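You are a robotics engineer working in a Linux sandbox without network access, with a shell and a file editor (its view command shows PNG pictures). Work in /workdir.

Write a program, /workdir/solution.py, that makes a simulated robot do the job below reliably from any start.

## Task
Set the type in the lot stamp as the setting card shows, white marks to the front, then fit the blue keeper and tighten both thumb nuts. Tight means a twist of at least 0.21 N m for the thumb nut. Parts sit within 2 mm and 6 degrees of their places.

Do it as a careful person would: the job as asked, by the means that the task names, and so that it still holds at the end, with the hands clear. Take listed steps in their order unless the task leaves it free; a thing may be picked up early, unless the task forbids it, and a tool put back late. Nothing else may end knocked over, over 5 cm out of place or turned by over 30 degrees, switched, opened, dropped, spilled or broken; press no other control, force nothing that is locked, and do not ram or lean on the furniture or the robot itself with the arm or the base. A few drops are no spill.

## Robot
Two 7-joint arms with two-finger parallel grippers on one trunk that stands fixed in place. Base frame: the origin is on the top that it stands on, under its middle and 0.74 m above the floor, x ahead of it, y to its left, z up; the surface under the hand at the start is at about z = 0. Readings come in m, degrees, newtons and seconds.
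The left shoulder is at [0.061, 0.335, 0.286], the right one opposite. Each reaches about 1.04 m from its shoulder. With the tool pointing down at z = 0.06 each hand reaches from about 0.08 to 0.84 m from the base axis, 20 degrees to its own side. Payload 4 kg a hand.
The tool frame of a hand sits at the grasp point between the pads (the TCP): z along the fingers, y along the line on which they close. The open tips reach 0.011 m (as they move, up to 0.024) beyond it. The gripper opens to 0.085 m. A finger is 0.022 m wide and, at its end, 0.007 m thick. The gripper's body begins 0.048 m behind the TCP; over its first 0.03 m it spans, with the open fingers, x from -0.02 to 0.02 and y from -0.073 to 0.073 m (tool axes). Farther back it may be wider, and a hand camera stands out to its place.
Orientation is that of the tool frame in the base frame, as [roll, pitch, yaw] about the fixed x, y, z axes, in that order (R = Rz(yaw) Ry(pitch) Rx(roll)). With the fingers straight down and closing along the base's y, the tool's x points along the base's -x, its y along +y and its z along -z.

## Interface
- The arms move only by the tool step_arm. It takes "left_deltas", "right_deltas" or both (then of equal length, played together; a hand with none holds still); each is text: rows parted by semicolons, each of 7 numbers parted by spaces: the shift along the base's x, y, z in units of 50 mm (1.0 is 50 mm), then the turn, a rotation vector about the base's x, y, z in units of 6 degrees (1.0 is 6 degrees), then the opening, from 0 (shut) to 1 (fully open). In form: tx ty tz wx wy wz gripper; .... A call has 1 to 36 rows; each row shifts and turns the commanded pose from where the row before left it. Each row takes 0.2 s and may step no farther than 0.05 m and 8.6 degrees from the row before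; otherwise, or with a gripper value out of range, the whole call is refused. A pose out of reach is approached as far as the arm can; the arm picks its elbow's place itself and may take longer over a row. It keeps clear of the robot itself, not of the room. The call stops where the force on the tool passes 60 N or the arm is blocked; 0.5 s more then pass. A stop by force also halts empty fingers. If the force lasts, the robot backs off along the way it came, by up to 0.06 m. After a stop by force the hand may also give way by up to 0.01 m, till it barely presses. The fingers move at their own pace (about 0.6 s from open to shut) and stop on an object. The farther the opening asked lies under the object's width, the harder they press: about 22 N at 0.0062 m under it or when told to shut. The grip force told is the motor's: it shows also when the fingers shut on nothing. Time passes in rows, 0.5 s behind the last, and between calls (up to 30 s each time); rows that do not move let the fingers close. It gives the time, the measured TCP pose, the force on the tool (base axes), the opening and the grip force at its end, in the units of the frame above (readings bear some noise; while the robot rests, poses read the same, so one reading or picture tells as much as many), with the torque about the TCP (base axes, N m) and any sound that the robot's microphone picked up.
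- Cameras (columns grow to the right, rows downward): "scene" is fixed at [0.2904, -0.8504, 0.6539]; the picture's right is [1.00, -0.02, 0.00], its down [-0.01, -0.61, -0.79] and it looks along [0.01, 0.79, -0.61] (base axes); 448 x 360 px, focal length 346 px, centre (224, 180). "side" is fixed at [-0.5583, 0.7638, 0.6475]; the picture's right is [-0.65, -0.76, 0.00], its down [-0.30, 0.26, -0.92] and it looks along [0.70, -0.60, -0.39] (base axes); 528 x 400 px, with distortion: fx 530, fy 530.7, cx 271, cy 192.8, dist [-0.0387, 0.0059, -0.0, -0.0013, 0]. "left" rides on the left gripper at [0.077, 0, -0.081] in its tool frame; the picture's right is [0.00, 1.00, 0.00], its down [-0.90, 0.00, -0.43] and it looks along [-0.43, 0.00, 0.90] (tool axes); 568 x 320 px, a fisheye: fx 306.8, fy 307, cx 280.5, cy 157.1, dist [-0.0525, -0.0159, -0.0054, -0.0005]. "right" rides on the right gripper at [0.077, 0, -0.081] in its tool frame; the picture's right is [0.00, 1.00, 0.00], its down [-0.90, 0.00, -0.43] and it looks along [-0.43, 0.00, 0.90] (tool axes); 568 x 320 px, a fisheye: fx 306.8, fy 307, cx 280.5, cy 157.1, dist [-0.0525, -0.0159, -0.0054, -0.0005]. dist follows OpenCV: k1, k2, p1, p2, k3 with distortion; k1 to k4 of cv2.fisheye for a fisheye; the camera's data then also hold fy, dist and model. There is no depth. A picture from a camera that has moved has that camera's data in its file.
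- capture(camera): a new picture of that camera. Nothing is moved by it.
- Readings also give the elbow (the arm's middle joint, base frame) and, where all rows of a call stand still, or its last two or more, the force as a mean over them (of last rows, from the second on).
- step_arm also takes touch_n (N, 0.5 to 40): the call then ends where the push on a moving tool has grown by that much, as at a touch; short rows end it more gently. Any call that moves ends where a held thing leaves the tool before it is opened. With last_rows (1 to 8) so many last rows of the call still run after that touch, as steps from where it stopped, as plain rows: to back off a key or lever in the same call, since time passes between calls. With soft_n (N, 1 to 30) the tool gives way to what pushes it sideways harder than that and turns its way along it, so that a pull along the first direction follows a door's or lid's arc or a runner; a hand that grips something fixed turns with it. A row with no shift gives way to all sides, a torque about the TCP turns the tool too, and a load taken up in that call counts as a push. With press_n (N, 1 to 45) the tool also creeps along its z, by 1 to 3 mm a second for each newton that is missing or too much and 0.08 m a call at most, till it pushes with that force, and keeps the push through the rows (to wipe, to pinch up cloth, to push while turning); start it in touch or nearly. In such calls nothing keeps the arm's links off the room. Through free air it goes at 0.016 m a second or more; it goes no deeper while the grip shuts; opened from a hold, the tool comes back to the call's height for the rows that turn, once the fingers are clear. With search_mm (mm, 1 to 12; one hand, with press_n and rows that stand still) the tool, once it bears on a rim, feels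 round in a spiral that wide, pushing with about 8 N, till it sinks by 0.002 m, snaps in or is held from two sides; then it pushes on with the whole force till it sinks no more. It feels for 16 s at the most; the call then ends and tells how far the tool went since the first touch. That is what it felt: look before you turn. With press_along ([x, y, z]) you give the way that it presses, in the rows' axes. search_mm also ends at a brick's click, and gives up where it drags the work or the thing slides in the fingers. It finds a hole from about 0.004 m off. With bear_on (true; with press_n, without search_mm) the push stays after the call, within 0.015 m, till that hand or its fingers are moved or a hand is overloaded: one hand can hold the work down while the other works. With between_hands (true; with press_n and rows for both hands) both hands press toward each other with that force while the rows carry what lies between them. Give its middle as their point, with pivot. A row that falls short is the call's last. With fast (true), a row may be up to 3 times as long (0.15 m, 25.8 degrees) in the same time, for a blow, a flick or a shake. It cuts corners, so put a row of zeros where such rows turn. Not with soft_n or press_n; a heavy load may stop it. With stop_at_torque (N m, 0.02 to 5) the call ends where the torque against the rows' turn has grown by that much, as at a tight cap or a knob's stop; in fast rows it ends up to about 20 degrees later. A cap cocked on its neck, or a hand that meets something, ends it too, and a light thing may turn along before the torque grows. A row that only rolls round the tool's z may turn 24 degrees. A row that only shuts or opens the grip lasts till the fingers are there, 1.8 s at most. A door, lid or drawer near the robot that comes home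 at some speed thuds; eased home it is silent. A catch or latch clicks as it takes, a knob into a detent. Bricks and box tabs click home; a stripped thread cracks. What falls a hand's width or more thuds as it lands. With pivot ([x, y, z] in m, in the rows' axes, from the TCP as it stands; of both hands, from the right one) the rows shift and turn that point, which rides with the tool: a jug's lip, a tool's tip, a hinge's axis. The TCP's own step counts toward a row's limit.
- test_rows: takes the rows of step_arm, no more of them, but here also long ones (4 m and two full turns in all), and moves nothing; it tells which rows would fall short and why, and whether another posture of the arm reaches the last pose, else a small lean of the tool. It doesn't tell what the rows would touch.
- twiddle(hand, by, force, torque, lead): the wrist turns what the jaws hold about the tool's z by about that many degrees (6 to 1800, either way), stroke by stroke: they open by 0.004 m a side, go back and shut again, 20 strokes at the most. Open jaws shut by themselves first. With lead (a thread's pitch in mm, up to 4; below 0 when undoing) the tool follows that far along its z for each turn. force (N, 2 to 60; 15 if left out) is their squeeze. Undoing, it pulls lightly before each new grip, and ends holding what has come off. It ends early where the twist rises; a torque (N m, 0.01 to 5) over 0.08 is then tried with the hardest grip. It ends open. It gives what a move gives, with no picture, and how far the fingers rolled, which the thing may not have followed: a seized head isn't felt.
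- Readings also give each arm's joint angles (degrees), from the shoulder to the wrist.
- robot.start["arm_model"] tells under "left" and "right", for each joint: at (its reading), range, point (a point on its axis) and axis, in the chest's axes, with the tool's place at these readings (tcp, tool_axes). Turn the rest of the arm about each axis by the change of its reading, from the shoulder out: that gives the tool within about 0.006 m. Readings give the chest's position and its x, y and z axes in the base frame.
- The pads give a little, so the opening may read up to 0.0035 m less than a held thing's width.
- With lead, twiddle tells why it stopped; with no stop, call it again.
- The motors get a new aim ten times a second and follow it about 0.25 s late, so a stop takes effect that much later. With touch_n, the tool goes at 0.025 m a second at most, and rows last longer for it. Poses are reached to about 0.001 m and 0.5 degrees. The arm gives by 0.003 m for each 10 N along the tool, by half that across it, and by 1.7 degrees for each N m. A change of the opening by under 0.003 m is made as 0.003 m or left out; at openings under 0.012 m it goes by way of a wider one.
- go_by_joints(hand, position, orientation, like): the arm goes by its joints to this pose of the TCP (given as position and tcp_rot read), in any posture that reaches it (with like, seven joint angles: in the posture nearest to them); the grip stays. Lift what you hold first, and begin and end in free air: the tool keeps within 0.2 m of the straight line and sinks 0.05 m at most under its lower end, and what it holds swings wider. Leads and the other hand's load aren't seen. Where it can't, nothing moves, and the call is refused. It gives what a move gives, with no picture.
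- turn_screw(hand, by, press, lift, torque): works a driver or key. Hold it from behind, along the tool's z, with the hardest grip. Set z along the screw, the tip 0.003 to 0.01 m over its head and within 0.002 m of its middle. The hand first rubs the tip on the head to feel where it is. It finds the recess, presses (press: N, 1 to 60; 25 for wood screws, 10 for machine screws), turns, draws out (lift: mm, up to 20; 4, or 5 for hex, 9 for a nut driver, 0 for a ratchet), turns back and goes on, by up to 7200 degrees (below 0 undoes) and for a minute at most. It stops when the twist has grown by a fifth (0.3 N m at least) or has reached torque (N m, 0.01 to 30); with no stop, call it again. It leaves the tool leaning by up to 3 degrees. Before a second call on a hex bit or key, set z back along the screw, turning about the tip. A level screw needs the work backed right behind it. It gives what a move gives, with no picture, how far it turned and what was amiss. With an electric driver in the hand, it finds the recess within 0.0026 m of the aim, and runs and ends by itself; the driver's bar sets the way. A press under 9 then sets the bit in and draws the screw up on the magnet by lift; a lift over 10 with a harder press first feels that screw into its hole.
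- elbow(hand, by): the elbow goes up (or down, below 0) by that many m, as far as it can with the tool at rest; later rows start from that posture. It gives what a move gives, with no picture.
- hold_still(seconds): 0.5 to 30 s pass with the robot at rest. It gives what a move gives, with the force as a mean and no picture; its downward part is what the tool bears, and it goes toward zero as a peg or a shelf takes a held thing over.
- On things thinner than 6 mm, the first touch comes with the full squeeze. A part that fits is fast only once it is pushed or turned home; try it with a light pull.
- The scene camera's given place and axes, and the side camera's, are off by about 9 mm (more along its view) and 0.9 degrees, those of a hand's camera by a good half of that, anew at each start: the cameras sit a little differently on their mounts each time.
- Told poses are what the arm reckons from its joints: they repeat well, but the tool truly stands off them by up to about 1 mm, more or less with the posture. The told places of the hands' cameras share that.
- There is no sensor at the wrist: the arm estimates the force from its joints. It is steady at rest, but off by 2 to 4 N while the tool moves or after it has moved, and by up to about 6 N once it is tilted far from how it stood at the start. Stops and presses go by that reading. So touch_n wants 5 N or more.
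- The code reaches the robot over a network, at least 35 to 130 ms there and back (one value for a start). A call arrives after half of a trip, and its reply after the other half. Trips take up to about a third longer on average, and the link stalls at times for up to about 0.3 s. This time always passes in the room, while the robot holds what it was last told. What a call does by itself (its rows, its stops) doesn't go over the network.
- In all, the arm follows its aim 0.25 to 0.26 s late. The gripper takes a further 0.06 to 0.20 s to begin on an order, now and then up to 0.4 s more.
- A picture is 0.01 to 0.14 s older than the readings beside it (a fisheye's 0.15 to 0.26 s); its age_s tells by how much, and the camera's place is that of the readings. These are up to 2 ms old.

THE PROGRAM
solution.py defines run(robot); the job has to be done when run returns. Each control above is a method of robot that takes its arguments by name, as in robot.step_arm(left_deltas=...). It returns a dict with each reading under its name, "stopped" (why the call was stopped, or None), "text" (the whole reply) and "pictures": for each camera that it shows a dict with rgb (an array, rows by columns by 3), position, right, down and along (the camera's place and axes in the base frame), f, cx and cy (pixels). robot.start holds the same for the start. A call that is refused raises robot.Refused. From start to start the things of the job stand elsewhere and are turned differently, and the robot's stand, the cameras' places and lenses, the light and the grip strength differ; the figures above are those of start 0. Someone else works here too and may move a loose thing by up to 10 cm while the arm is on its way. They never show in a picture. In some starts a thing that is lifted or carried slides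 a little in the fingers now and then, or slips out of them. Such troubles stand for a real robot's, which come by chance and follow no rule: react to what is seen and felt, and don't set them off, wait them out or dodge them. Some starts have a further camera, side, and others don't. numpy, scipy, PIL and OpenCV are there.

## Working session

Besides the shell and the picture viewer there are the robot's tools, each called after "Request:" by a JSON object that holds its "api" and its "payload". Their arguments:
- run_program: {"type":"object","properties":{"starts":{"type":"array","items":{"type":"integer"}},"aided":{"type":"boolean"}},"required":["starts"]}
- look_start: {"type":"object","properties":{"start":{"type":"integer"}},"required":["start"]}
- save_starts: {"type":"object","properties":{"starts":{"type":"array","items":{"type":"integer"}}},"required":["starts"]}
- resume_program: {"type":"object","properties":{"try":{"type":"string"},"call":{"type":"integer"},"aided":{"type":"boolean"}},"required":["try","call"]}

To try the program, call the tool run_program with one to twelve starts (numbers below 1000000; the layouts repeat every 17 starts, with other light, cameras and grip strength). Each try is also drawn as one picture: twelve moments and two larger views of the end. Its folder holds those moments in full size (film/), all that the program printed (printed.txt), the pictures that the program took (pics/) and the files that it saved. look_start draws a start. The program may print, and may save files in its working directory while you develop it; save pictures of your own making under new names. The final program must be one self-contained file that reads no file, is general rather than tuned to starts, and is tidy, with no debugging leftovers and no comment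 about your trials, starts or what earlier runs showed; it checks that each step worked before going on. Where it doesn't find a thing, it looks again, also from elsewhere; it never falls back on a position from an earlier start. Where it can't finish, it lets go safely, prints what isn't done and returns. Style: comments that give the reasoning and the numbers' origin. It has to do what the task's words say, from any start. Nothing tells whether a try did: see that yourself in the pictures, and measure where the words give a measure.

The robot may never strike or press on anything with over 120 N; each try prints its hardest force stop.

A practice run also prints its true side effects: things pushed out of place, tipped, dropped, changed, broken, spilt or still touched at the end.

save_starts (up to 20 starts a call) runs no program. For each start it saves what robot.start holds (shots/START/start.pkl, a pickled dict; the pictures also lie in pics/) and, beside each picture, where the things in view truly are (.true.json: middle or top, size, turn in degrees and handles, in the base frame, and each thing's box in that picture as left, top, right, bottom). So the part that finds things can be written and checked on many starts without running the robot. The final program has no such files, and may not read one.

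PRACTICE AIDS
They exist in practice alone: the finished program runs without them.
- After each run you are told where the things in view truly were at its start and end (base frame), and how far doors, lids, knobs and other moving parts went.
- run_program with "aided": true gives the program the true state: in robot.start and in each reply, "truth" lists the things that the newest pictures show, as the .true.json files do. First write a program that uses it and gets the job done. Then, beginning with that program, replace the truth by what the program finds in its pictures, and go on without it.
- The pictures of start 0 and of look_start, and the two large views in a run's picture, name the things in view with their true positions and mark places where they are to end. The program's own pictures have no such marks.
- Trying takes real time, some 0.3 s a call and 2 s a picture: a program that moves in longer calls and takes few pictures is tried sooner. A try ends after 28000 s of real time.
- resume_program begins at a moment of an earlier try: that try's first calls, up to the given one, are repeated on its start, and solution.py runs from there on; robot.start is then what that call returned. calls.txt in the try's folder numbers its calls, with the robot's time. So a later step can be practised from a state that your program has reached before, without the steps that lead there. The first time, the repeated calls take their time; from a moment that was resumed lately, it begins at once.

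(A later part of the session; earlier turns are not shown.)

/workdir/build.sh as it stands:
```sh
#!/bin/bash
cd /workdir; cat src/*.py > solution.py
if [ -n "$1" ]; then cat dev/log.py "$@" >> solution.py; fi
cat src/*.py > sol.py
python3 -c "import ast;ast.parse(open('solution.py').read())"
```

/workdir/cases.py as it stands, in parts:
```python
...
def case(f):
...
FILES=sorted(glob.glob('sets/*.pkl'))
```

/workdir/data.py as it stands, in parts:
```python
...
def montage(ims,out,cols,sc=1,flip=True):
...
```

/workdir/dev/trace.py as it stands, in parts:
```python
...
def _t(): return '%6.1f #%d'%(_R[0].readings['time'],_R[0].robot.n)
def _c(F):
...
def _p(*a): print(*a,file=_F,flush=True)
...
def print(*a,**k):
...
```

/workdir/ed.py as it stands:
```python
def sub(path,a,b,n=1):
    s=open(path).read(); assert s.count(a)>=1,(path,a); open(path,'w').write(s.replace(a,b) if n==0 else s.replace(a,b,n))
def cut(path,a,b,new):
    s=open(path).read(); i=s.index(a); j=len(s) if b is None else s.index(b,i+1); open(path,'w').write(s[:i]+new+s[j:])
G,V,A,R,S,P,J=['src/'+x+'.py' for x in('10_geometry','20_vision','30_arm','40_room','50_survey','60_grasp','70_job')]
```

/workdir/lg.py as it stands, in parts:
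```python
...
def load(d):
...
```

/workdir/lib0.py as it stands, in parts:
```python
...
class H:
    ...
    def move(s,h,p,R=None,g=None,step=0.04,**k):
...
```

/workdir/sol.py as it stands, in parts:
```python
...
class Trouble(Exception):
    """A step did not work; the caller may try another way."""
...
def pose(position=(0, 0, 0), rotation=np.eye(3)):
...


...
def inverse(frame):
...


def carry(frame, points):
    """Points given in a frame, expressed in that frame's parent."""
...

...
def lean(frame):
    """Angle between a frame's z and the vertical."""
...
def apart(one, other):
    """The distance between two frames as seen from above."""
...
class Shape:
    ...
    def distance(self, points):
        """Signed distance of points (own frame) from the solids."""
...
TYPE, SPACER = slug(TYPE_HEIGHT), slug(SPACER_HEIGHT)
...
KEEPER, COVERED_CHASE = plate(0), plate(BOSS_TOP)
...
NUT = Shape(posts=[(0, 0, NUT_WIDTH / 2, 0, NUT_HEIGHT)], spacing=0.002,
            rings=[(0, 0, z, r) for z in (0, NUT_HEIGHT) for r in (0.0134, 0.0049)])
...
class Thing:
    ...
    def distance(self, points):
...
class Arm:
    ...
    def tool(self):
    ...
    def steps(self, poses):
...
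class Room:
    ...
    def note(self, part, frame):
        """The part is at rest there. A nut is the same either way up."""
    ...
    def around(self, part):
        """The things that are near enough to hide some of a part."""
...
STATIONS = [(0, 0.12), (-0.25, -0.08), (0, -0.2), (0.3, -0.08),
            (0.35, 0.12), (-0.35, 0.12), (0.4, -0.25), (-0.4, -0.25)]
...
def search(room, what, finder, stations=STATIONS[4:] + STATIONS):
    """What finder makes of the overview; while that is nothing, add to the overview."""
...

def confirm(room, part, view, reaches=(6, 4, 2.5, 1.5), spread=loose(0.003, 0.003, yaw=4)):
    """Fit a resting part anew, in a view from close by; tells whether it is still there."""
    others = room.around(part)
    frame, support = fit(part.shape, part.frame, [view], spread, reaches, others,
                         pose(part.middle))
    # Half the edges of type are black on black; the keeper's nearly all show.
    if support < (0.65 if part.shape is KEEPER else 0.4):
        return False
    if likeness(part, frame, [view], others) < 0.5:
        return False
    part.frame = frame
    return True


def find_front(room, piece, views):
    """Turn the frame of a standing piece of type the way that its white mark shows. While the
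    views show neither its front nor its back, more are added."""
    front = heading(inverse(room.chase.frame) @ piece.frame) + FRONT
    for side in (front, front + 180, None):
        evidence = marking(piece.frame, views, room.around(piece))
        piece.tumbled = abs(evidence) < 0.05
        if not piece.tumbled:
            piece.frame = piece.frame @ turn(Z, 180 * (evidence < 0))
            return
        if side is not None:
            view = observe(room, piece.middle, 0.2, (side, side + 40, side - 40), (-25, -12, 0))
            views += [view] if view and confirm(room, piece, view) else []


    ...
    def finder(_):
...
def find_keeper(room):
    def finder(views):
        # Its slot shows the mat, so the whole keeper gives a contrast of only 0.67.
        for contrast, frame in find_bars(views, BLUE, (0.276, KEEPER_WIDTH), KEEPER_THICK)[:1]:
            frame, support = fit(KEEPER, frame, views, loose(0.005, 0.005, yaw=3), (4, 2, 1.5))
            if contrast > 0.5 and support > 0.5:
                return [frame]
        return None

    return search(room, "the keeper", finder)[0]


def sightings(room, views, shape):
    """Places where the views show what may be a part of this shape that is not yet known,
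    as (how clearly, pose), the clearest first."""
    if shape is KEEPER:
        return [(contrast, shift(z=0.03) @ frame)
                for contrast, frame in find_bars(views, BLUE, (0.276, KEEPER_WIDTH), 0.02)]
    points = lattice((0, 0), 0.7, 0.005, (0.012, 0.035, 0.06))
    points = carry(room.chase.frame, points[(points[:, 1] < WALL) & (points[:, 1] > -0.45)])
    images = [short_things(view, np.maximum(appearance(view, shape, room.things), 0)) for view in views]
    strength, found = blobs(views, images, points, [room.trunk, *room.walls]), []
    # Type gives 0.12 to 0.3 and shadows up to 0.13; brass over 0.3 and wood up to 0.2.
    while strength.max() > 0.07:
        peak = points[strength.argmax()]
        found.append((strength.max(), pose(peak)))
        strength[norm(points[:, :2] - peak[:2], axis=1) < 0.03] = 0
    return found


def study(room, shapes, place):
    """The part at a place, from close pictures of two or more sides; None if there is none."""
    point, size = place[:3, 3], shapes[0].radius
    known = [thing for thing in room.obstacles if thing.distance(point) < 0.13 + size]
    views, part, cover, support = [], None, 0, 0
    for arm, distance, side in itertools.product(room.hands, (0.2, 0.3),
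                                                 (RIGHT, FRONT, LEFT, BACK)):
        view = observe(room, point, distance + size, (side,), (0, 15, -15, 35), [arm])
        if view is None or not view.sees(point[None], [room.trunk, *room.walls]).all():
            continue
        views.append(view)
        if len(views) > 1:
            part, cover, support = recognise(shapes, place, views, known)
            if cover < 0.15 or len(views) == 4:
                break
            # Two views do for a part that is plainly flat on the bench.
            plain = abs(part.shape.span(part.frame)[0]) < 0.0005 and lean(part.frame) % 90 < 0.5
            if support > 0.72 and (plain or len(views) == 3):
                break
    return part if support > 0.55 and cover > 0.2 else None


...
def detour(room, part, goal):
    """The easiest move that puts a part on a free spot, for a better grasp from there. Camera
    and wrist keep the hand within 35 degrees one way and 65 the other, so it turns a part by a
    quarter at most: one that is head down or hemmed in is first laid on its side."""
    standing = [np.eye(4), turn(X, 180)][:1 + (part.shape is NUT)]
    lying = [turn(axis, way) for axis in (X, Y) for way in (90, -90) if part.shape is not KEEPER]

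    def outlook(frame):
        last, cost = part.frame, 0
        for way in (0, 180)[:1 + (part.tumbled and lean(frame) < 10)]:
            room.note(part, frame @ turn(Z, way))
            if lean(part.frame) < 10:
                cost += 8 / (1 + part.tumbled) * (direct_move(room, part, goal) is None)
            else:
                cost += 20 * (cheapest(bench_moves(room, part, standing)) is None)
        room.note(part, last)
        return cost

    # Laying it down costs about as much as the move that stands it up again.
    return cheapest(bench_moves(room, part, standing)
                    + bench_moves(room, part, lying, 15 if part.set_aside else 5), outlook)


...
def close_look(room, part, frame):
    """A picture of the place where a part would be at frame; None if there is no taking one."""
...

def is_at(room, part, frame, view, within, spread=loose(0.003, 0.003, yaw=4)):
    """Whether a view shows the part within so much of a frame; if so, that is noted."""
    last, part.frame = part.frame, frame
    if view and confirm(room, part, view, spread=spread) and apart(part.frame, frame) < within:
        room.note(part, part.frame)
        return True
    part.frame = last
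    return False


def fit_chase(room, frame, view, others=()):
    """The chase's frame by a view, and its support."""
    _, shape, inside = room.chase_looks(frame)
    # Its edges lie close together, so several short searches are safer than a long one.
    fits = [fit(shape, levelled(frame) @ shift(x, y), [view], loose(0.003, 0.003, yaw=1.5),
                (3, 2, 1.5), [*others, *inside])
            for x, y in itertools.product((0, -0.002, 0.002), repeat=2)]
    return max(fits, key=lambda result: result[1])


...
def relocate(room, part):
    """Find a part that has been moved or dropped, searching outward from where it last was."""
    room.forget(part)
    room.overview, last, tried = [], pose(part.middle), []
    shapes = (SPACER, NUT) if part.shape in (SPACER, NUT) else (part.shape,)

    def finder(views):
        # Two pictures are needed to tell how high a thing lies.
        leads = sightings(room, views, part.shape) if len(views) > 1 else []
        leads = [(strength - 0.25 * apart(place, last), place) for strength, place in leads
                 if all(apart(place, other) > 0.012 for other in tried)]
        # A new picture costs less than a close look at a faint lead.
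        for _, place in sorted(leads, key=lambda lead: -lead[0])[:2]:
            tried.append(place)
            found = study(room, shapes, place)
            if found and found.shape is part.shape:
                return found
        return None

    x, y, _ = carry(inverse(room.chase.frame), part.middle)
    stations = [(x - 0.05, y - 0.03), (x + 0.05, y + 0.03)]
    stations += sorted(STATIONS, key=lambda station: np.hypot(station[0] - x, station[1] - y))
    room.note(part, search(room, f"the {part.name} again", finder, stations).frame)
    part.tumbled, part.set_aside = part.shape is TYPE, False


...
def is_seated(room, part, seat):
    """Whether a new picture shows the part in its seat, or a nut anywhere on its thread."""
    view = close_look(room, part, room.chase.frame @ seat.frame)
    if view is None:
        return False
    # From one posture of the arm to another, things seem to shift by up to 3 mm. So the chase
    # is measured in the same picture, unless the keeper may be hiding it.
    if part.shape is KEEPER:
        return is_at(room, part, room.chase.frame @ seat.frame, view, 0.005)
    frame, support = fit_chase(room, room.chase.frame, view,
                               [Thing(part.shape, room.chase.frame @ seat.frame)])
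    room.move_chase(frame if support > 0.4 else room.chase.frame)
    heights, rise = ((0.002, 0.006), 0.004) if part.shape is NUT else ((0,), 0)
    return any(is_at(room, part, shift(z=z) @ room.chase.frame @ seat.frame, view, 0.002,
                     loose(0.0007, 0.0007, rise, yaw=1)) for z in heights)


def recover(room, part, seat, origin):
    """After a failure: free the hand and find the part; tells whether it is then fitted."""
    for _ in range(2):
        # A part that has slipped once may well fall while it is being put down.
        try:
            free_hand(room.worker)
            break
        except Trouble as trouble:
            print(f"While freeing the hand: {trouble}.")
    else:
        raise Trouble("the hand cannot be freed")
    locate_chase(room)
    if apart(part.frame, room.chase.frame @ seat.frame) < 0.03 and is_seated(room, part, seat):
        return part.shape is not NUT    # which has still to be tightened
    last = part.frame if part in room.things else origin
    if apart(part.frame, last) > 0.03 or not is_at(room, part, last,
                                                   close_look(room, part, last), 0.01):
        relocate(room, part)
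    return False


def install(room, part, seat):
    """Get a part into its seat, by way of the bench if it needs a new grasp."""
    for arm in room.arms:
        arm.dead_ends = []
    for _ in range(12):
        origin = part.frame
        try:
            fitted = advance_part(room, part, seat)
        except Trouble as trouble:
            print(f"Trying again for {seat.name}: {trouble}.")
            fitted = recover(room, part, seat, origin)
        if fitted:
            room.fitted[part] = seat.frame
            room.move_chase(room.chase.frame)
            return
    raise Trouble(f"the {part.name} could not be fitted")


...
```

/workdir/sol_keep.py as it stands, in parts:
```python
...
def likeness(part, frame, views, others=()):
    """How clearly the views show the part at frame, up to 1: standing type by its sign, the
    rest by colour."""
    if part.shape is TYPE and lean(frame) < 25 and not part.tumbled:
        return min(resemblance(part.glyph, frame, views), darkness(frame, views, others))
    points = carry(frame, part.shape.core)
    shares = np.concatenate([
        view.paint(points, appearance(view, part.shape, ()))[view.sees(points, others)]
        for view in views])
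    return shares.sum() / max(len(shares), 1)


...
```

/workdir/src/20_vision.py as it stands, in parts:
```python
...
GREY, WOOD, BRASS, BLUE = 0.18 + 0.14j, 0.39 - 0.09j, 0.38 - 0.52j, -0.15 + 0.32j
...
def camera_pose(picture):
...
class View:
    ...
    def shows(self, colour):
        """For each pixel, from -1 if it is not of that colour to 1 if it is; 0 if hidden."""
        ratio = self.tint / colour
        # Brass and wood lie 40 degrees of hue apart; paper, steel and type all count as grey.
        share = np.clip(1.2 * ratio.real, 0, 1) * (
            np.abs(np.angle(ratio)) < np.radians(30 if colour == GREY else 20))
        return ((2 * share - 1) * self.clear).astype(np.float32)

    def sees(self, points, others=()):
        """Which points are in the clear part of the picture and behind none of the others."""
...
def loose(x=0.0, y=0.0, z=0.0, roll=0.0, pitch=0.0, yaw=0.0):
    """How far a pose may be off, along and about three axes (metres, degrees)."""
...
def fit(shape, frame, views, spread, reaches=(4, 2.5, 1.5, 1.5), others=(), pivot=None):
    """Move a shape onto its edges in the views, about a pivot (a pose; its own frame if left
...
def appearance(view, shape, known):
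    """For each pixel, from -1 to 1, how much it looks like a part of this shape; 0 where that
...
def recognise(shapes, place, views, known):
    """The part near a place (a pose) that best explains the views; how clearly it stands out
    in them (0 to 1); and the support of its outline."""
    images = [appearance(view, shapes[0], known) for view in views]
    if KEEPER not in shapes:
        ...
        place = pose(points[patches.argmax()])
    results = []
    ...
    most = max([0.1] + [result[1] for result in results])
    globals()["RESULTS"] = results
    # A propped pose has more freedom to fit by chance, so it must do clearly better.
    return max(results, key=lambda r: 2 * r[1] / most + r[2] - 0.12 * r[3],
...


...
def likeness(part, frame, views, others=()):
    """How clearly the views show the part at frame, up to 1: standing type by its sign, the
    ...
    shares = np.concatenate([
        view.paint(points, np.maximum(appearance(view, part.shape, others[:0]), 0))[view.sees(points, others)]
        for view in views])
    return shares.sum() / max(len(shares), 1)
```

View /workdir/m.png

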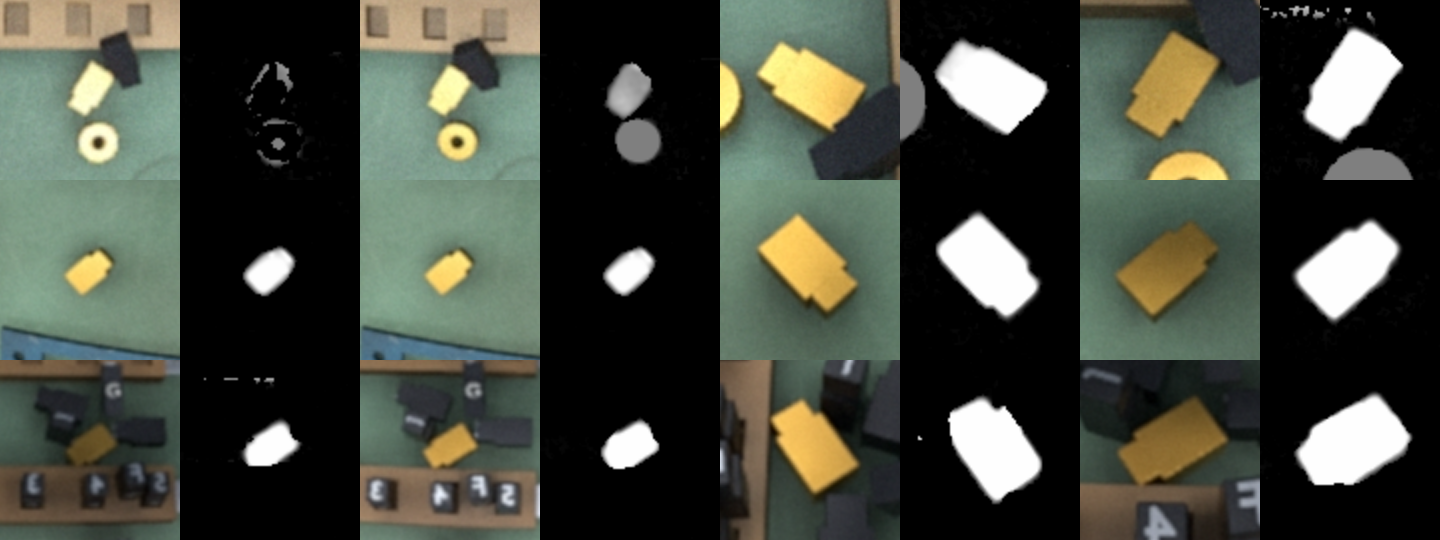

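```bash
cd /workdir && cat > e.py <<'E'
from ed import *
sub(V,'''        return ((2 * share - 1) * self.clear).astype(np.float32)

    def sees''','''        if colour == BRASS:
            # A highlight clips its red and green, but leaves it less blue than anything white.
            share[(self.rgb[..., 1] > 235) & (self.tint.imag < -0.05)] = 1
        return ((2 * share - 1) * self.clear).astype(np.float32)

    def sees''')
E
python3 e.py; ./build.sh; cat > t42.py <<'E'
from cases import *
import multiprocessing as mp
cv2.setNumThreads(1)
def one(f):
    room,shape,t,V=case(f); P=np.array(t['centre']); known=[k for k in room.obstacles if k.distance(P)<.2]
    if len(V)<5 or f[5:7]=='28': return None
    W=V[2:5]; sh=(shape,) if shape is TYPE else (SPACER,NUT); th,cov,sup=recognise(sh,pose(P),W,known); out=[]
    C=room.chase.frame
    for d in ((.04,0,0),(-.04,0,0)):
        t2,c2,s2=recognise(sh,pose(P+C[:3,:3]@d),W,known+[th]); out.append((c2,s2,(carry(inverse(C),t2.middle)*1000).round() if t2 else None))
    return f[5:-4],(cov,sup),out
with mp.Pool(2) as p: R=[r for r in p.map(one,FILES) if r]
print('true',sorted((round(float(r[1][0]),2),round(float(r[1][1]),2)) for r in R)[:12])
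for r in R:
    for c,s,p in r[2]:
        if c>.15 and s>.45: print(r[0],round(c,2),round(s,2),p)
E
export OMP_NUM_THREADS=1 OPENBLAS_NUM_THREADS=1; time python3 t42.py
```

```text
true [(0.36, 0.83), (0.51, 0.75), (0.51, 0.79), (0.51, 0.81), (0.54, 0.73), (0.58, 0.76), (0.59, 0.78), (0.6, 0.86), (0.61, 0.81), (0.62, 0.58), (0.64, 0.84), (0.65, 0.79)]
39_23_00 0.22 0.46 [-188.  -84.   16.]
39_23_00 0.21 0.65 [-247.  -79.   11.]
40_21_00 0.28 0.58 [10.  4. 97.]
40_21_07 0.95 0.83 [-222.  -12.    7.]
40_22_00 0.26 0.48 [-23.  -3.  66.]
40_22_03 0.26 0.48 [-9.  1. 40.]
40_22_04 0.29 0.55 [ -8. 113.  36.]
40_22_08 0.26 0.52 [20. -2. 52.]
40_24_05 0.41 0.52 [-203.   31.   27.]
40_24_06 0.96 0.89 [-217.   71.    7.]
40_24_09 0.57 0.68 [-246.  -72.   35.]
40_24_09 0.91 0.82 [-349.  -37.   10.]
40_32_01 0.23 0.52 [-213.  156.   43.]
40_32_05 0.34 0.61 [-195.  -80.    3.]
40_32_07 0.23 0.47 [-10.  -2.  74.]
real	7m8.958s
user	13m42.964s
sys	0m0.649s
```

```bash
cd /workdir && cat > e.py <<'E'
from ed import *
sub(V,'    globals()["RESULTS"] = results\n','')
sub(V,"np.maximum(appearance(view, part.shape, others[:0]), 0))[view.sees(points, others)]\n        for view in views])\n    return shares.sum()","appearance(view, part.shape, ()))[view.sees(points, others)]\n        for view in views])\n    return np.maximum(shares, 0).sum()")
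sub(S,"    # Type gives 0.12 to 0.3 and shadows up to 0.13; brass over 0.3 and wood up to 0.2.\n    while strength.max() > 0.07:","    # A part gives 0.2 to 0.5; shadows, pockets and wood give up to 0.2.\n    while strength.max() > 0.1:")
sub(S,"    return part if support > 0.55 and cover > 0.2 else None","    # The product is over 0.3 for a real part; pockets and shadows make it 0.2 at most.\n    return part if support > 0.55 and cover * support > 0.25 else None")
cut(S,'def confirm(','def find_front','''def confirm(room, part, view, reaches=(6, 4, 2.5, 1.5), spread=loose(0.003, 0.003, yaw=4),
            least=0.4):
    """Fit a resting part anew, in a view from close by; tells whether it is still there.
    Half the edges of type are black on black, so little support will do for it."""
    others = room.around(part)
    frame, support = fit(part.shape, part.frame, [view], spread, reaches, others,
                         pose(part.middle))
    if support < max(least, 0.65 * (part.shape is KEEPER)):
        return False
    if likeness(part, frame, [view], others) < 0.5:
        return False
    part.frame = frame
    return True


''')
cut(J,'def is_at(','def fit_chase','''def is_at(room, part, frame, view, within, **limits):
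    """Whether a view shows the part within so much of a frame; if so, that is noted."""
    last, part.frame = part.frame, frame
    if view and confirm(room, part, view, **limits) and apart(part.frame, frame) < within:
        room.note(part, part.frame)
        return True
    part.frame = last
    return False


''')
sub(J,"                     loose(0.0007, 0.0007, rise, yaw=1)) for z in heights)","                     spread=loose(0.0007, 0.0007, rise, yaw=1)) for z in heights)")
cut(J,'    last = part.frame if part in room.things else origin','def install(','''    # A part that stood upright may still do so; any other pose is better found afresh.
    last = part.frame if part in room.things else origin
    if (apart(part.frame, last) > 0.03 or lean(last) > 10
            or not is_at(room, part, last, close_look(room, part, last), 0.01, least=0.65)):
        relocate(room, part)
    return False


''')
sub(J,"    for _ in range(12):\n        origin","    # A part that falls over takes three moves to set, and may fall again in any of them.\n    for _ in range(30):\n        origin")
cut(J,'    def finder(views):\n        # Two pictures are needed','    part.tumbled, part.set_aside','''    def finder(views):
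        # Two pictures are needed to tell how high a thing lies. On top of its like, a part does
        # not show from above, so the last place is a lead in any case.
        leads = [*sightings(room, views, part.shape), (0.15, last)] if len(views) > 1 else []
        leads = [(strength - 0.25 * apart(place, last), place) for strength, place in leads
                 if all(apart(place, other) > 0.012 for other in tried)]
        # A new picture costs less than a close look at a faint lead.
        for _, place in sorted(leads, key=lambda lead: -lead[0])[:2]:
            tried.append(place)
            found = study(room, shapes, place)
            if found and found.shape is part.shape:
                return found
        return None

    x, y, _ = carry(inverse(room.chase.frame), part.middle)
    stations = [(x - 0.05, y - 0.03), (x + 0.05, y + 0.03)]
    stations += sorted(STATIONS, key=lambda station: np.hypot(station[0] - x, station[1] - y))
    room.note(part, search(room, f"the {part.name} again", finder, stations).frame)
''')
sub(P,'''    # Laying it down costs about as much as the move that stands it up again.''','''    # Laying it down costs the move that stands it up again, which is 6 or more, and a risk.''')
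sub(P,"15 if part.set_aside else 5","20 if part.set_aside else 10")
E
python3 e.py
cat > dev/stress.py <<'E'
# dev only: let go of the load now and then, in the middle of a move
_rng=np.random.default_rng(); _plan={}; _play=Arm.play; _lift=lift
RATE={TYPE:.25,SPACER:.35,NUT:.45,KEEPER:.45}
def lift(move):
    _plan.clear()
    if _rng.random()<RATE[move.part.shape]: _plan['rows']=int(_rng.uniform(2,32))
    return _lift(move)
def _stress(self,steps,**k):
    if self.load is not None and 'rows' in _plan and np.any(steps):
        n=_plan['rows']
        if n>=len(steps): _plan['rows']-=len(steps)
        else:
            _plan.clear(); r=_play(self,steps[:n],**k) if n else None
            if r: return r
            part=self.load; self.load=None; self.grip=self.opening+.006; _p(_t(),'DROP at',_c(self.tool@self.hold))
            _play(self,(list(steps[n:n+2])+[np.zeros(6)]*3)[:4]); self.grip=0; self.load=part
            raise Trouble(f"the {part.name} has slipped out of the fingers")
    return _play(self,steps,**k)
Arm.play=_stress
E
./build.sh dev/trace.py dev/stress.py
```

```text
(no output)
```

Request:
{"api": "run_program", "payload": {"starts": [0,19,21,22], "aided": true}}

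```text
start 0: the program ran to its end; ended at 1713 s after 799 calls; force stops 0; side effects: ls type f was pushed out of place; picture: runs/041_start0/film.png
truly, at the start (base frame, m): letter p type middle [0.405, -0.288, 0.027], turned -90.0 degrees; figure seven type middle [0.405, 0.354, 0.027], turned -90.0 degrees; brass spacer middle [0.363, -0.493, 0.017], turned 179.0 degrees; figure two type middle [0.295, 0.312, 0.027], turned -90.0 degrees; figure five type middle [0.295, 0.186, 0.027], turned -90.0 degrees; figure four type middle [0.295, 0.228, 0.027], turned -90.0 degrees; figure three type middle [0.295, 0.27, 0.027], turned -90.0 degrees; brass spacer middle [0.261, -0.003, 0.017], turned 4.0 degrees; letter g type middle [0.405, 0.228, 0.027], turned -90.0 degrees; letter r type middle [0.405, -0.33, 0.027], turned -90.0 degrees; letter k type middle [0.405, -0.246, 0.027], turned -90.0 degrees; figure one type middle [0.295, 0.354, 0.027], turned -90.0 degrees; keeper plate middle [0.19, -0.144, 0.004], turned 82.0 degrees; thumb nut middle [0.281, -0.24, 0.008], turned -113.0 degrees; thumb nut middle [0.285, -0.316, 0.008], turned -78.0 degrees; letter j type middle [0.405, 0.186, 0.027], turned -90.0 degrees
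truly, at the end (base frame, m): letter p type middle [0.375, 0.03, 0.039], turned -90.0 degrees; figure seven type middle [0.375, -0.106, 0.039], turned -90.0 degrees; brass spacer middle [0.375, -0.089, 0.037], turned -90.0 degrees; figure two type middle [0.375, -0.072, 0.039], turned -90.0 degrees; figure five type middle [0.375, -0.055, 0.039], turned -90.0 degrees; figure four type middle [0.375, -0.038, 0.039], turned -89.0 degrees; figure three type middle [0.375, -0.021, 0.039], turned -90.0 degrees; brass spacer middle [0.375, -0.004, 0.037], turned -89.0 degrees; letter g type middle [0.375, 0.013, 0.039], turned -90.0 degrees; letter r type middle [0.405, -0.33, 0.027], turned -90.0 degrees; letter k type middle [0.375, 0.047, 0.039], turned -90.0 degrees; figure one type middle [0.375, 0.064, 0.039], turned -90.0 degrees; keeper plate middle [0.375, -0.029, 0.05], turned -90.0 degrees; thumb nut middle [0.375, 0.092, 0.062], turned 81.0 degrees; thumb nut middle [0.375, -0.152, 0.062], turned 175.0 degrees; letter f type middle [0.375, -0.123, 0.039], turned -90.0 degrees
Trying again for pocket 3: the piece of type has slipped out of the fingers.
Trying again for pocket 4: the piece of type has slipped.
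Trying again for pocket 9: the piece of type has slipped out of the fingers.
Trying again for the left thumb nut: the thumb nut has slipped out of the fingers.
Trying again for the left thumb nut: the thumb nut has slipped out of the fingers.
The stamp is set, the keeper is on and both nuts are tight.

start 19: the program ran to its end; ended at 1836 s after 913 calls; force stops 0; side effects: none; picture: runs/041_start19/film.png
truly, at the start (base frame, m): letter p type middle [0.405, -0.288, 0.027], turned -90.0 degrees; figure seven type middle [0.405, 0.354, 0.027], turned -90.0 degrees; brass spacer middle [0.341, -0.463, 0.017], turned 83.0 degrees; figure two type middle [0.295, 0.312, 0.027], turned -90.0 degrees; figure five type middle [0.295, 0.186, 0.027], turned -90.0 degrees; figure four type middle [0.295, 0.228, 0.027], turned -90.0 degrees; figure three type middle [0.295, 0.27, 0.027], turned -90.0 degrees; brass spacer middle [0.484, -0.338, 0.017], turned 83.0 degrees; letter g type middle [0.405, 0.228, 0.027], turned -90.0 degrees; letter r type middle [0.405, -0.33, 0.027], turned -90.0 degrees; letter k type middle [0.405, -0.246, 0.027], turned -90.0 degrees; figure one type middle [0.295, 0.354, 0.027], turned -90.0 degrees; keeper plate middle [0.166, 0.009, 0.004], turned 84.0 degrees; thumb nut middle [0.278, -0.147, 0.008], turned -53.0 degrees; thumb nut middle [0.329, -0.236, 0.008], turned -44.0 degrees; setting card middle [0.563, 0.087, 0.133], turned -95.0 degrees
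truly, at the end (base frame, m): letter p type middle [0.375, -0.123, 0.039], turned -90.0 degrees; figure seven type middle [0.375, -0.106, 0.039], turned -90.0 degrees; brass spacer middle [0.375, -0.004, 0.037], turned -90.0 degrees; figure two type middle [0.375, -0.073, 0.039], turned -90.0 degrees; figure five type middle [0.375, -0.055, 0.039], turned -90.0 degrees; figure four type middle [0.375, -0.039, 0.039], turned -90.0 degrees; figure three type middle [0.375, -0.021, 0.039], turned -90.0 degrees; brass spacer middle [0.375, -0.089, 0.037], turned 90.0 degrees; letter g type middle [0.375, 0.013, 0.039], turned -90.0 degrees; letter r type middle [0.375, 0.03, 0.039], turned -91.0 degrees; letter k type middle [0.375, 0.046, 0.039], turned -90.0 degrees; figure one type middle [0.375, 0.064, 0.039], turned -90.0 degrees; keeper plate middle [0.376, -0.029, 0.05], turned -90.0 degrees; thumb nut middle [0.375, 0.092, 0.062], turned -160.0 degrees; thumb nut middle [0.375, -0.152, 0.062], turned -157.0 degrees; type chase middle [0.375, -0.03, 0.033], turned -90.0 degrees
Trying again for pocket 2: the piece of type has slipped out of the fingers.
Trying again for pocket 2: the piece of type has slipped out of the fingers.
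Trying again for pocket 5: the spacer has slipped out of the fingers.
Trying again for pocket 5: the spacer has slipped out of the fingers.
Trying again for pocket 7: the piece of type has slipped out of the fingers.
Trying again for pocket 9: the piece of type has slipped out of the fingers.
Trying again for the keeper: the keeper has slipped out of the fingers.
The stamp is set, the keeper is on and both nuts are tight.

start 21: the program ran to its end; ended at 1564 s after 683 calls; force stops 0; side effects: none; picture: runs/041_start21/film.png
truly, at the start (base frame, m): letter p type middle [0.355, -0.238, 0.027], turned -90.0 degrees; figure seven type middle [0.355, 0.404, 0.027], turned -90.0 degrees; brass spacer middle [0.204, -0.197, 0.017], turned 75.0 degrees; figure two type middle [0.245, 0.362, 0.027], turned -90.0 degrees; figure five type middle [0.245, 0.236, 0.027], turned -90.0 degrees; figure four type middle [0.245, 0.278, 0.027], turned -90.0 degrees; figure three type middle [0.245, 0.32, 0.027], turned -90.0 degrees; brass spacer middle [0.202, -0.316, 0.017], turned 81.0 degrees; letter g type middle [0.355, 0.278, 0.027], turned -90.0 degrees; letter r type middle [0.355, -0.28, 0.027], turned -90.0 degrees; letter k type middle [0.355, -0.196, 0.027], turned -90.0 degrees; figure one type middle [0.245, 0.404, 0.027], turned -90.0 degrees; keeper plate middle [0.127, -0.087, 0.004], turned 100.0 degrees; thumb nut middle [0.26, -0.137, 0.008], turned -98.0 degrees; thumb nut middle [0.267, -0.26, 0.008], turned 0.0 degrees; letter j type middle [0.355, 0.236, 0.027], turned -90.0 degrees
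truly, at the end (base frame, m): letter p type middle [0.325, -0.073, 0.039], turned -90.0 degrees; figure seven type middle [0.325, -0.056, 0.039], turned -90.0 degrees; brass spacer middle [0.325, -0.039, 0.037], turned -90.0 degrees; figure two type middle [0.325, -0.022, 0.039], turned -90.0 degrees; figure five type middle [0.325, -0.005, 0.039], turned -90.0 degrees; figure four type middle [0.324, 0.012, 0.039], turned -90.0 degrees; figure three type middle [0.325, 0.029, 0.039], turned -90.0 degrees; brass spacer middle [0.325, 0.046, 0.037], turned -90.0 degrees; letter g type middle [0.325, 0.063, 0.039], turned -90.0 degrees; letter r type middle [0.325, 0.08, 0.039], turned -90.0 degrees; letter k type middle [0.324, 0.097, 0.039], turned -90.0 degrees; figure one type middle [0.324, 0.113, 0.039], turned -90.0 degrees; keeper plate middle [0.325, 0.02, 0.05], turned 90.0 degrees; thumb nut middle [0.324, 0.142, 0.062], turned 144.0 degrees; thumb nut middle [0.325, -0.102, 0.062], turned -106.0 degrees; type chase middle [0.324, 0.02, 0.033], turned -90.0 degrees
Trying again for pocket 3: the piece of type has slipped out of the fingers.
   REFUSED go_by_joints it found no way there; nothing moved
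Trying again for the right thumb nut: the thumb nut has slipped out of the fingers.
The stamp is set, the keeper is on and both nuts are tight.

start 22: the program ran to its end; ended at 9193 s after 2755 calls; force stops 0; side effects: none; picture: runs/041_start22/film.png
truly, at the start (base frame, m): letter p type middle [0.405, -0.388, 0.027], turned -90.0 degrees; figure seven type middle [0.405, 0.254, 0.027], turned -90.0 degrees; brass spacer middle [0.371, -0.448, 0.017], turned -30.0 degrees; figure two type middle [0.295, 0.212, 0.027], turned -90.0 degrees; figure five type middle [0.295, 0.086, 0.027], turned -90.0 degrees; figure four type middle [0.295, 0.128, 0.027], turned -90.0 degrees; figure three type middle [0.295, 0.17, 0.027], turned -90.0 degrees; brass spacer middle [0.214, -0.314, 0.017], turned -148.0 degrees; letter g type middle [0.405, 0.128, 0.027], turned -90.0 degrees; letter r type middle [0.405, -0.43, 0.027], turned -90.0 degrees; letter k type middle [0.405, -0.346, 0.027], turned -90.0 degrees; figure one type middle [0.295, 0.254, 0.027], turned -90.0 degrees; keeper plate middle [0.263, -0.09, 0.004], turned -77.0 degrees; thumb nut middle [0.313, -0.3, 0.008], turned -66.0 degrees; thumb nut middle [0.32, -0.444, 0.008], turned -31.0 degrees; setting card middle [0.564, -0.029, 0.133], turned -84.0 degrees
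truly, at the end (base frame, m): letter p type middle [0.373, -0.223, 0.039], turned -90.0 degrees; figure seven type middle [0.373, -0.206, 0.039], turned -90.0 degrees; brass spacer middle [0.374, -0.104, 0.037], turned 89.0 degrees; figure two type middle [0.373, -0.172, 0.039], turned -90.0 degrees; figure five type middle [0.374, -0.155, 0.039], turned -90.0 degrees; figure four type middle [0.374, -0.138, 0.039], turned -91.0 degrees; figure three type middle [0.374, -0.121, 0.039], turned -90.0 degrees; brass spacer middle [0.373, -0.19, 0.037], turned 90.0 degrees; letter g type middle [0.374, -0.087, 0.039], turned -90.0 degrees; letter r type middle [0.374, -0.07, 0.039], turned -90.0 degrees; letter k type middle [0.374, -0.053, 0.039], turned -91.0 degrees; figure one type middle [0.375, -0.036, 0.039], turned -91.0 degrees; keeper plate middle [0.374, -0.13, 0.05], turned 89.0 degrees; thumb nut middle [0.375, -0.008, 0.062], turned 178.0 degrees; thumb nut middle [0.373, -0.252, 0.062], turned -118.0 degrees; type chase middle [0.374, -0.13, 0.033], turned -91.0 degrees
et 10: the spacer has slipped out of the fingers.
Trying again for pocket 12: the piece of type has slipped out of the fingers.
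Trying again for pocket 12: the piece of type has slipped out of the fingers.
Trying again for pocket 12: the piece of type has slipped out of the fingers.
Trying again for the keeper: the keeper has slipped out of the fingers.
Trying again for the right thumb nut: the thumb nut has slipped out of the fingers.
Trying again for the right thumb nut: the thumb nut has slipped out of the fingers.
Trying again for the right thumb nut: the thumb nut has slipped out of the fingers.
Trying again for the right thumb nut: the nut could not be turned: the grip shut on nothing.
Trying again for the right thumb nut: the nut does not come down.
Trying again for the right thumb nut: the nut does not come down.
Trying again for the right thumb nut: the nut does not come down.
Trying again for the right thumb nut: the nut does not come down.
Trying again for the right thumb nut: the nut does not come down.
Trying again for the right thumb nut: the nut does not come down.
Trying again for the right thumb nut: the nut does not come down.
Trying again for the right thumb nut: the nut does not come down.
Trying again for the right thumb nut: the nut does not come down.
Trying again for the right thumb nut: the nut does not come down.
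Trying again for the right thumb nut: the nut does not come down.
Trying again for the right thumb nut: the nut does not come down.
Trying again for the right thumb nut: the nut does not come down.
Trying again for the right thumb nut: the nut does not come down.
Trying again for the right thumb nut: the nut does not come down.
Trying again for the right thumb nut: the nut does not come down.
Trying again for the right thumb nut: the nut does not come down.
Trying again for the right thumb nut: the nut does not come down.
Trying again for the right thumb nut: the nut does not come down.
Trying again for the right thumb nut: the nut does not come down.
Trying again for the right thumb nut: the nut does not come down.
Trying again for the right thumb nut: the nut does not come down.
Trying again for the right thumb nut: the nut does not come down.
Trying again for the right thumb nut: the nut does not come down.
Trying again for the right thumb nut: the nut does not come down.
Trying again for the right thumb nut: the nut does not come down.
Stopped, because the thumb nut could not be fitted. Not done: the right thumb nut.
```

```bash
cd /workdir && head -42 runs/041_start0/trace.txt | grep -v -E "look_down|sight_|confirm" | cut -c1-220; grep check_row runs/041_start0/trace.txt; echo; grep -n "" runs/041_start22/trace.txt | sed -n '/right thumb nut/,$p' | grep -v -E "look_down|locate_chase|free_hand|recover" | cut -c1-170 | sed -n '25,85p'
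```

```text
   4.2 #5 find_chase (array([ 0.364, -0.036]), -90)
  64.3 #46 calibrate left n=4 sup 0.98 [ 2.   6.4 13.2]
  90.0 #64 calibrate right n=8 sup 0.91 [-1.8 -2.1 -3.1]
  97.9 #68 find_keeper (114.7 -184.2 -0.0|171.7 0.0)
 125.9 #94 scores [0.87 0.88 0.83 0.91 0.92 0.93 0.87 0.9  0.9  0.88] margins [0.14 0.16 0.   0.17 0.18 0.21 0.21 0.19 0.19 0.  ]
 125.9 #94 sightings n=4 0.46(-30 -115 12) 0.41(210 -95 12) 0.39(280 -90 12) 0.20(440 -10 35) 0.19(470 -10 12)
 138.3 #102 recognise SPACER n=2 cov 0.72 sup 0.90 (-27.2 -114.7 -0.0|93.2 0.0)
 153.5 #110 recognise NUT n=2 cov 0.91 sup 0.96 (209.9 -94.4 -0.0|87.6 0.0)
 182.0 #121 recognise NUT n=2 cov 0.92 sup 0.94 (285.9 -89.9 -0.0|85.9 0.0)
 204.3 #131 recognise SPACER n=2 cov 0.67 sup 0.77 (464.2 -11.5 -0.0|-91.2 0.0)
 204.3 #131 survey 1KPG_3452_7F
 204.3 #131 next_move == pocket 1 piece of type right 8/8 
 236.9 #138 call right go_by_joints  
 250.8 #149 lift hold (-0.4 -0.0 -40.9|-0.0 -8.0 0.0) w 19.9
 267.4 #158 wiggle 0.0014 (-93.5 0.1 20.1|-0.1 0.2)
 268.8 #159 insert (-93.5 -0.1 20.1|-0.2 0.1) F [-0.7, 1.6, 0.8]
 272.6 #163 next_move == pocket 2 piece of type right 0/0 
 286.2 #174 lift hold (-2.8 -0.0 -38.5|-0.0 -0.1 0.0) w 19.9
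 303.1 #183 wiggle 0.0014 (-76.0 -0.1 20.2|-0.0 0.1)
 304.5 #184 insert (-75.8 -0.1 20.2|0.1 0.2) F [0.1, 0.8, 1.6]
 308.3 #188 next_move == pocket 3 piece of type right 0/0 
 322.3 #199 lift hold (-1.9 -0.0 -38.4|-0.0 0.1 -0.0) w 19.9
 919.4 #579 check_row 0.13 0.13 0.14 0.14 0.14 0.14 0.14 0.14 0.13 0.09

452:2445.0 #1297 sightings n=2 0.49(150 -20 35)
453:2468.4 #1307 recognise NUT n=2 cov 0.73 sup 0.91 (141.4 -18.4 14.0|81.1 90.0)
454:2468.4 #1307 relocate 
456:2468.4 #1307 next_move == the right thumb nut thumb nut right 30/60 DETOUR
457:2486.1 #1312 confirm True (141.4 -18.2 14.0|81.7 90.0) sup 0.82 like 0.86
458:2491.5 #1316 confirm True (142.0 -19.3 14.0|82.5 90.0) sup 0.82 like 0.92
459:2496.0 #1319 lift hold (-11.7 -0.0 -23.0|46.6 46.6 81.0) w 26.8
460:2496.8 #1320 DROP at (142.0 -18.7 124.1|81.6 89.9)
461:2498.2 #1321 put_down TROUBLE the thumb nut has slipped out of the fingers
462:2498.2 #1321 >>> Trying again for the right thumb nut: the thumb nut has slipped out of the fingers.
465:2526.0 #1334 confirm False (122.0 0.0 56.0|-0.0 0.0) sup 0.91 0.91 0.63 0.19 like 
466:2526.0 #1334 confirm False (122.0 0.0 60.0|-0.0 0.0) sup 0.23 like 
467:2526.0 #1334 is_seated 
470:2541.8 #1344 sightings n=2 0.42(180 -20 35)
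471:2566.1 #1355 recognise NUT n=2 cov 0.90 sup 0.89 (183.7 -23.0 -5.2|-27.2 1.4)
472:2575.4 #1359 recognise NUT n=3 cov 0.88 sup 0.87 (184.0 -23.0 -4.5|28.6 1.0)
473:2575.4 #1359 relocate 
475:2575.4 #1359 next_move == the right thumb nut thumb nut right 1/0 
476:2584.4 #1363 confirm True (184.3 -22.6 -4.5|28.6 1.0) sup 0.79 like 0.99
477:2588.8 #1367 confirm True (184.8 -23.6 -4.5|28.6 1.0) sup 0.60 like 0.95
478:2593.3 #1370 lift hold (-0.4 -0.0 -31.9|-0.0 0.0 -90.0) w 27.6
479:2599.5 #1374 sight_load (121.6 -0.5 93.3|-89.8 0.1) hold (0.0 -0.4 -31.9|-0.0 0.0 -90.0) sup 0.72 like 1.00
480:2599.5 #1374 find_stud [-0.5 -0.5  0. ]
481:2599.5 #1374 sight_seat sup  chase (374.8, -129.2, -89.98)
482:2601.9 #1377 sight_load (122.1 0.4 69.7|-89.8 0.2) hold (0.1 -0.4 -31.9|-0.1 0.1 -90.0) sup 0.70 like 1.00
483:2603.9 #1378 insert (122.2 0.4 56.7|-89.8 0.1) F [1.6, 1.4, 1.1]
484:2626.1 #1379 call right twiddle (900, 0.15, 120.0, [0.3754, -0.2521, 0.0907]) the grip shut on nothing
485:2626.1 #1379 tighten TROUBLE the nut could not be turned: the grip shut on nothing
486:2626.1 #1379 >>> Trying again for the right thumb nut: the nut could not be turned: the grip shut on nothing.
489:2651.1 #1391 confirm True (122.5 -1.1 50.4|0.0 0.0) sup 0.91 0.91 0.64 0.94 like 1.00
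490:2651.1 #1391 is_seated True
492:2651.1 #1391 next_move == the right thumb nut thumb nut right 0/0 
493:2654.3 #1395 confirm True (122.6 -1.1 50.4|0.0 0.0) sup 0.86 like 1.00
494:2658.1 #1399 confirm True (122.6 -1.5 50.4|-0.5 0.0) sup 0.84 like 1.00
495:2709.4 #1400 call right twiddle (-800, 0.15, -800.0, [0.3756, -0.2521, 0.0824]) 
496:2710.5 #1402 sight_nut True (122.6 -1.5 54.0|-0.5 0.0) sup 0.30 0.33 0.26 0.16 like 0.99
497:2722.0 #1404 call right twiddle (240, 0.15, 240.0, [0.3751, -0.2504, 0.085]) 
498:2723.2 #1406 sight_nut True (122.6 -1.5 54.0|-0.5 0.0) sup 0.39 0.37 0.37 0.37 like 0.99
499:2744.3 #1408 call right twiddle (240, 0.15, 240.0, [0.3746, -0.2519, 0.085]) 
500:2745.5 #1410 sight_nut True (122.6 -1.5 54.0|-0.5 0.0) sup 0.26 0.39 0.37 0.23 like 1.00
501:2766.1 #1412 call right twiddle (240, 0.15, 240.0, [0.3747, -0.252, 0.0852]) 
502:2767.2 #1414 sight_nut True (122.6 -1.5 54.0|-0.5 0.0) sup 0.26 0.25 0.28 0.26 like 0.97
503:2797.5 #1416 call right twiddle (240, 0.15, 240.0, [0.3746, -0.2522, 0.085]) 
504:2798.6 #1418 sight_nut True (122.6 -1.5 54.0|-0.5 0.0) sup 0.33 0.37 0.33 0.39 like 1.00
505:2819.7 #1420 call right twiddle (240, 0.15, 240.0, [0.3748, -0.2526, 0.0849]) 
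506:2820.9 #1422 sight_nut True (122.6 -1.5 54.0|-0.5 0.0) sup 0.14 0.32 0.35 0.28 like 1.00
507:2841.7 #1424 call right twiddle (240, 0.15, 240.0, [0.3752, -0.2519, 0.0849]) 
508:2842.8 #1426 sight_nut True (122.6 -1.5 54.0|-0.5 0.0) sup 0.18 0.28 0.23 0.30 like 0.98
509:2873.1 #1428 call right twiddle (240, 0.15, 240.0, [0.3746, -0.2526, 0.0843]) 
510:2874.2 #1430 sight_nut True (122.6 -1.5 54.0|-0.5 0.0) sup 0.40 0.30 0.37 0.26 like 1.00
511:2875.1 #1431 tighten TROUBLE the nut does not come down
512:2875.1 #1431 >>> Trying again for the right thumb nut: the nut does not come down.
515:2900.1 #1442 confirm True (122.2 -1.1 50.8|0.0 0.0) sup 0.93 0.93 0.72 0.92 like 0.99
516:2900.1 #1442 is_seated True
518:2900.1 #1442 next_move == the right thumb nut thumb nut right 0/0 
519:2903.3 #1446 confirm True (122.2 -1.4 50.8|0.0 0.0) sup 0.82 like 1.00
520:2907.1 #1450 confirm True (122.6 -1.6 50.8|-1.9 0.0) sup 0.77 like 1.00
521:2955.8 #1451 call right twiddle (-680, 0.15, -680.0, [0.3745, -0.2521, 0.0827]) 
522:2956.9 #1453 sight_nut True (122.6 -1.6 54.0|-1.9 0.0) sup 0.26 0.26 0.25 0.18 like 0.98
523:2968.4 #1455 call right twiddle (240, 0.15, 240.0, [0.3736, -0.2516, 0.0855]) 
524:2969.6 #1457 sight_nut True (122.6 -1.6 54.0|-1.9 0.0) sup 0.28 0.28 0.18 0.18 like 0.98
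```

```bash
cd /workdir && cat > t43.py <<'E'
import lg,sys,numpy as np,cv2,pickle
from data import montage
# crops of captures by call number, round a true thing
def stream(run):
    f=open('runs/%s/log.pkl'%run,'rb'); n=-1
    while True:
        try: name,k,r=pickle.load(f)
        except EOFError: return
        if not isinstance(r,str): n+=1
        yield n,name,k,r
if __name__=='__main__':
  run,calls,what=sys.argv[1],eval(sys.argv[2]),sys.argv[3]; near=np.array(eval(sys.argv[4])); ims=[]
  for n,name,k,r in stream(run):
    if name=='capture' and any(abs(n-c)<=1 for c in calls):
        T=[t for t in r['truth'] if what in t['name']]; t=min(T,key=lambda t:np.linalg.norm(np.array(t['centre'])-near)); print(n,t['centre'],t['yaw'],t['tilt'])
        from sol import camera_pose,carry,inverse
        p=r['pictures'][k['camera']]; l=carry(inverse(camera_pose(p)),t['centre']); rad=np.hypot(*l[:2]); a=np.arctan2(rad,l[2]); px=np.array([p['cx'],p['cy']])+p['f']*l[:2]/rad*a*(1-.05*a*a)
        h=int(.025*307/np.linalg.norm(l))+8
        ims.append(cv2.resize(cv2.getRectSubPix(np.asarray(p['rgb']),(2*h,2*h),tuple(px)),(260,260),interpolation=cv2.INTER_CUBIC))
    if n>max(calls)+1: break
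  montage(ims,'m.png',6,1)
E
python3 t43.py 041_start22 "(1303,1307,1312,1316,1351,1355,1359,1363,1367,1374,1391,1395)" nut "(.36,-.28,.02)"
```

```text
1302 [0.356, -0.279, 0.014] -8.0 90
1307 [0.356, -0.279, 0.014] -8.0 90
1312 [0.356, -0.279, 0.014] -8.0 90
1316 [0.356, -0.279, 0.014] -8.0 90
1350 [0.352, -0.314, 0.008] 50.0 180
1355 [0.352, -0.314, 0.008] 50.0 180
1359 [0.352, -0.314, 0.008] 50.0 180
1363 [0.352, -0.314, 0.008] 50.0 180
1367 [0.352, -0.314, 0.008] 50.0 180
1374 [0.375, -0.252, 0.106] -68.0 179
1391 [0.375, -0.252, 0.062] 166.0 180
1395 [0.375, -0.252, 0.062] 166.0 180
```

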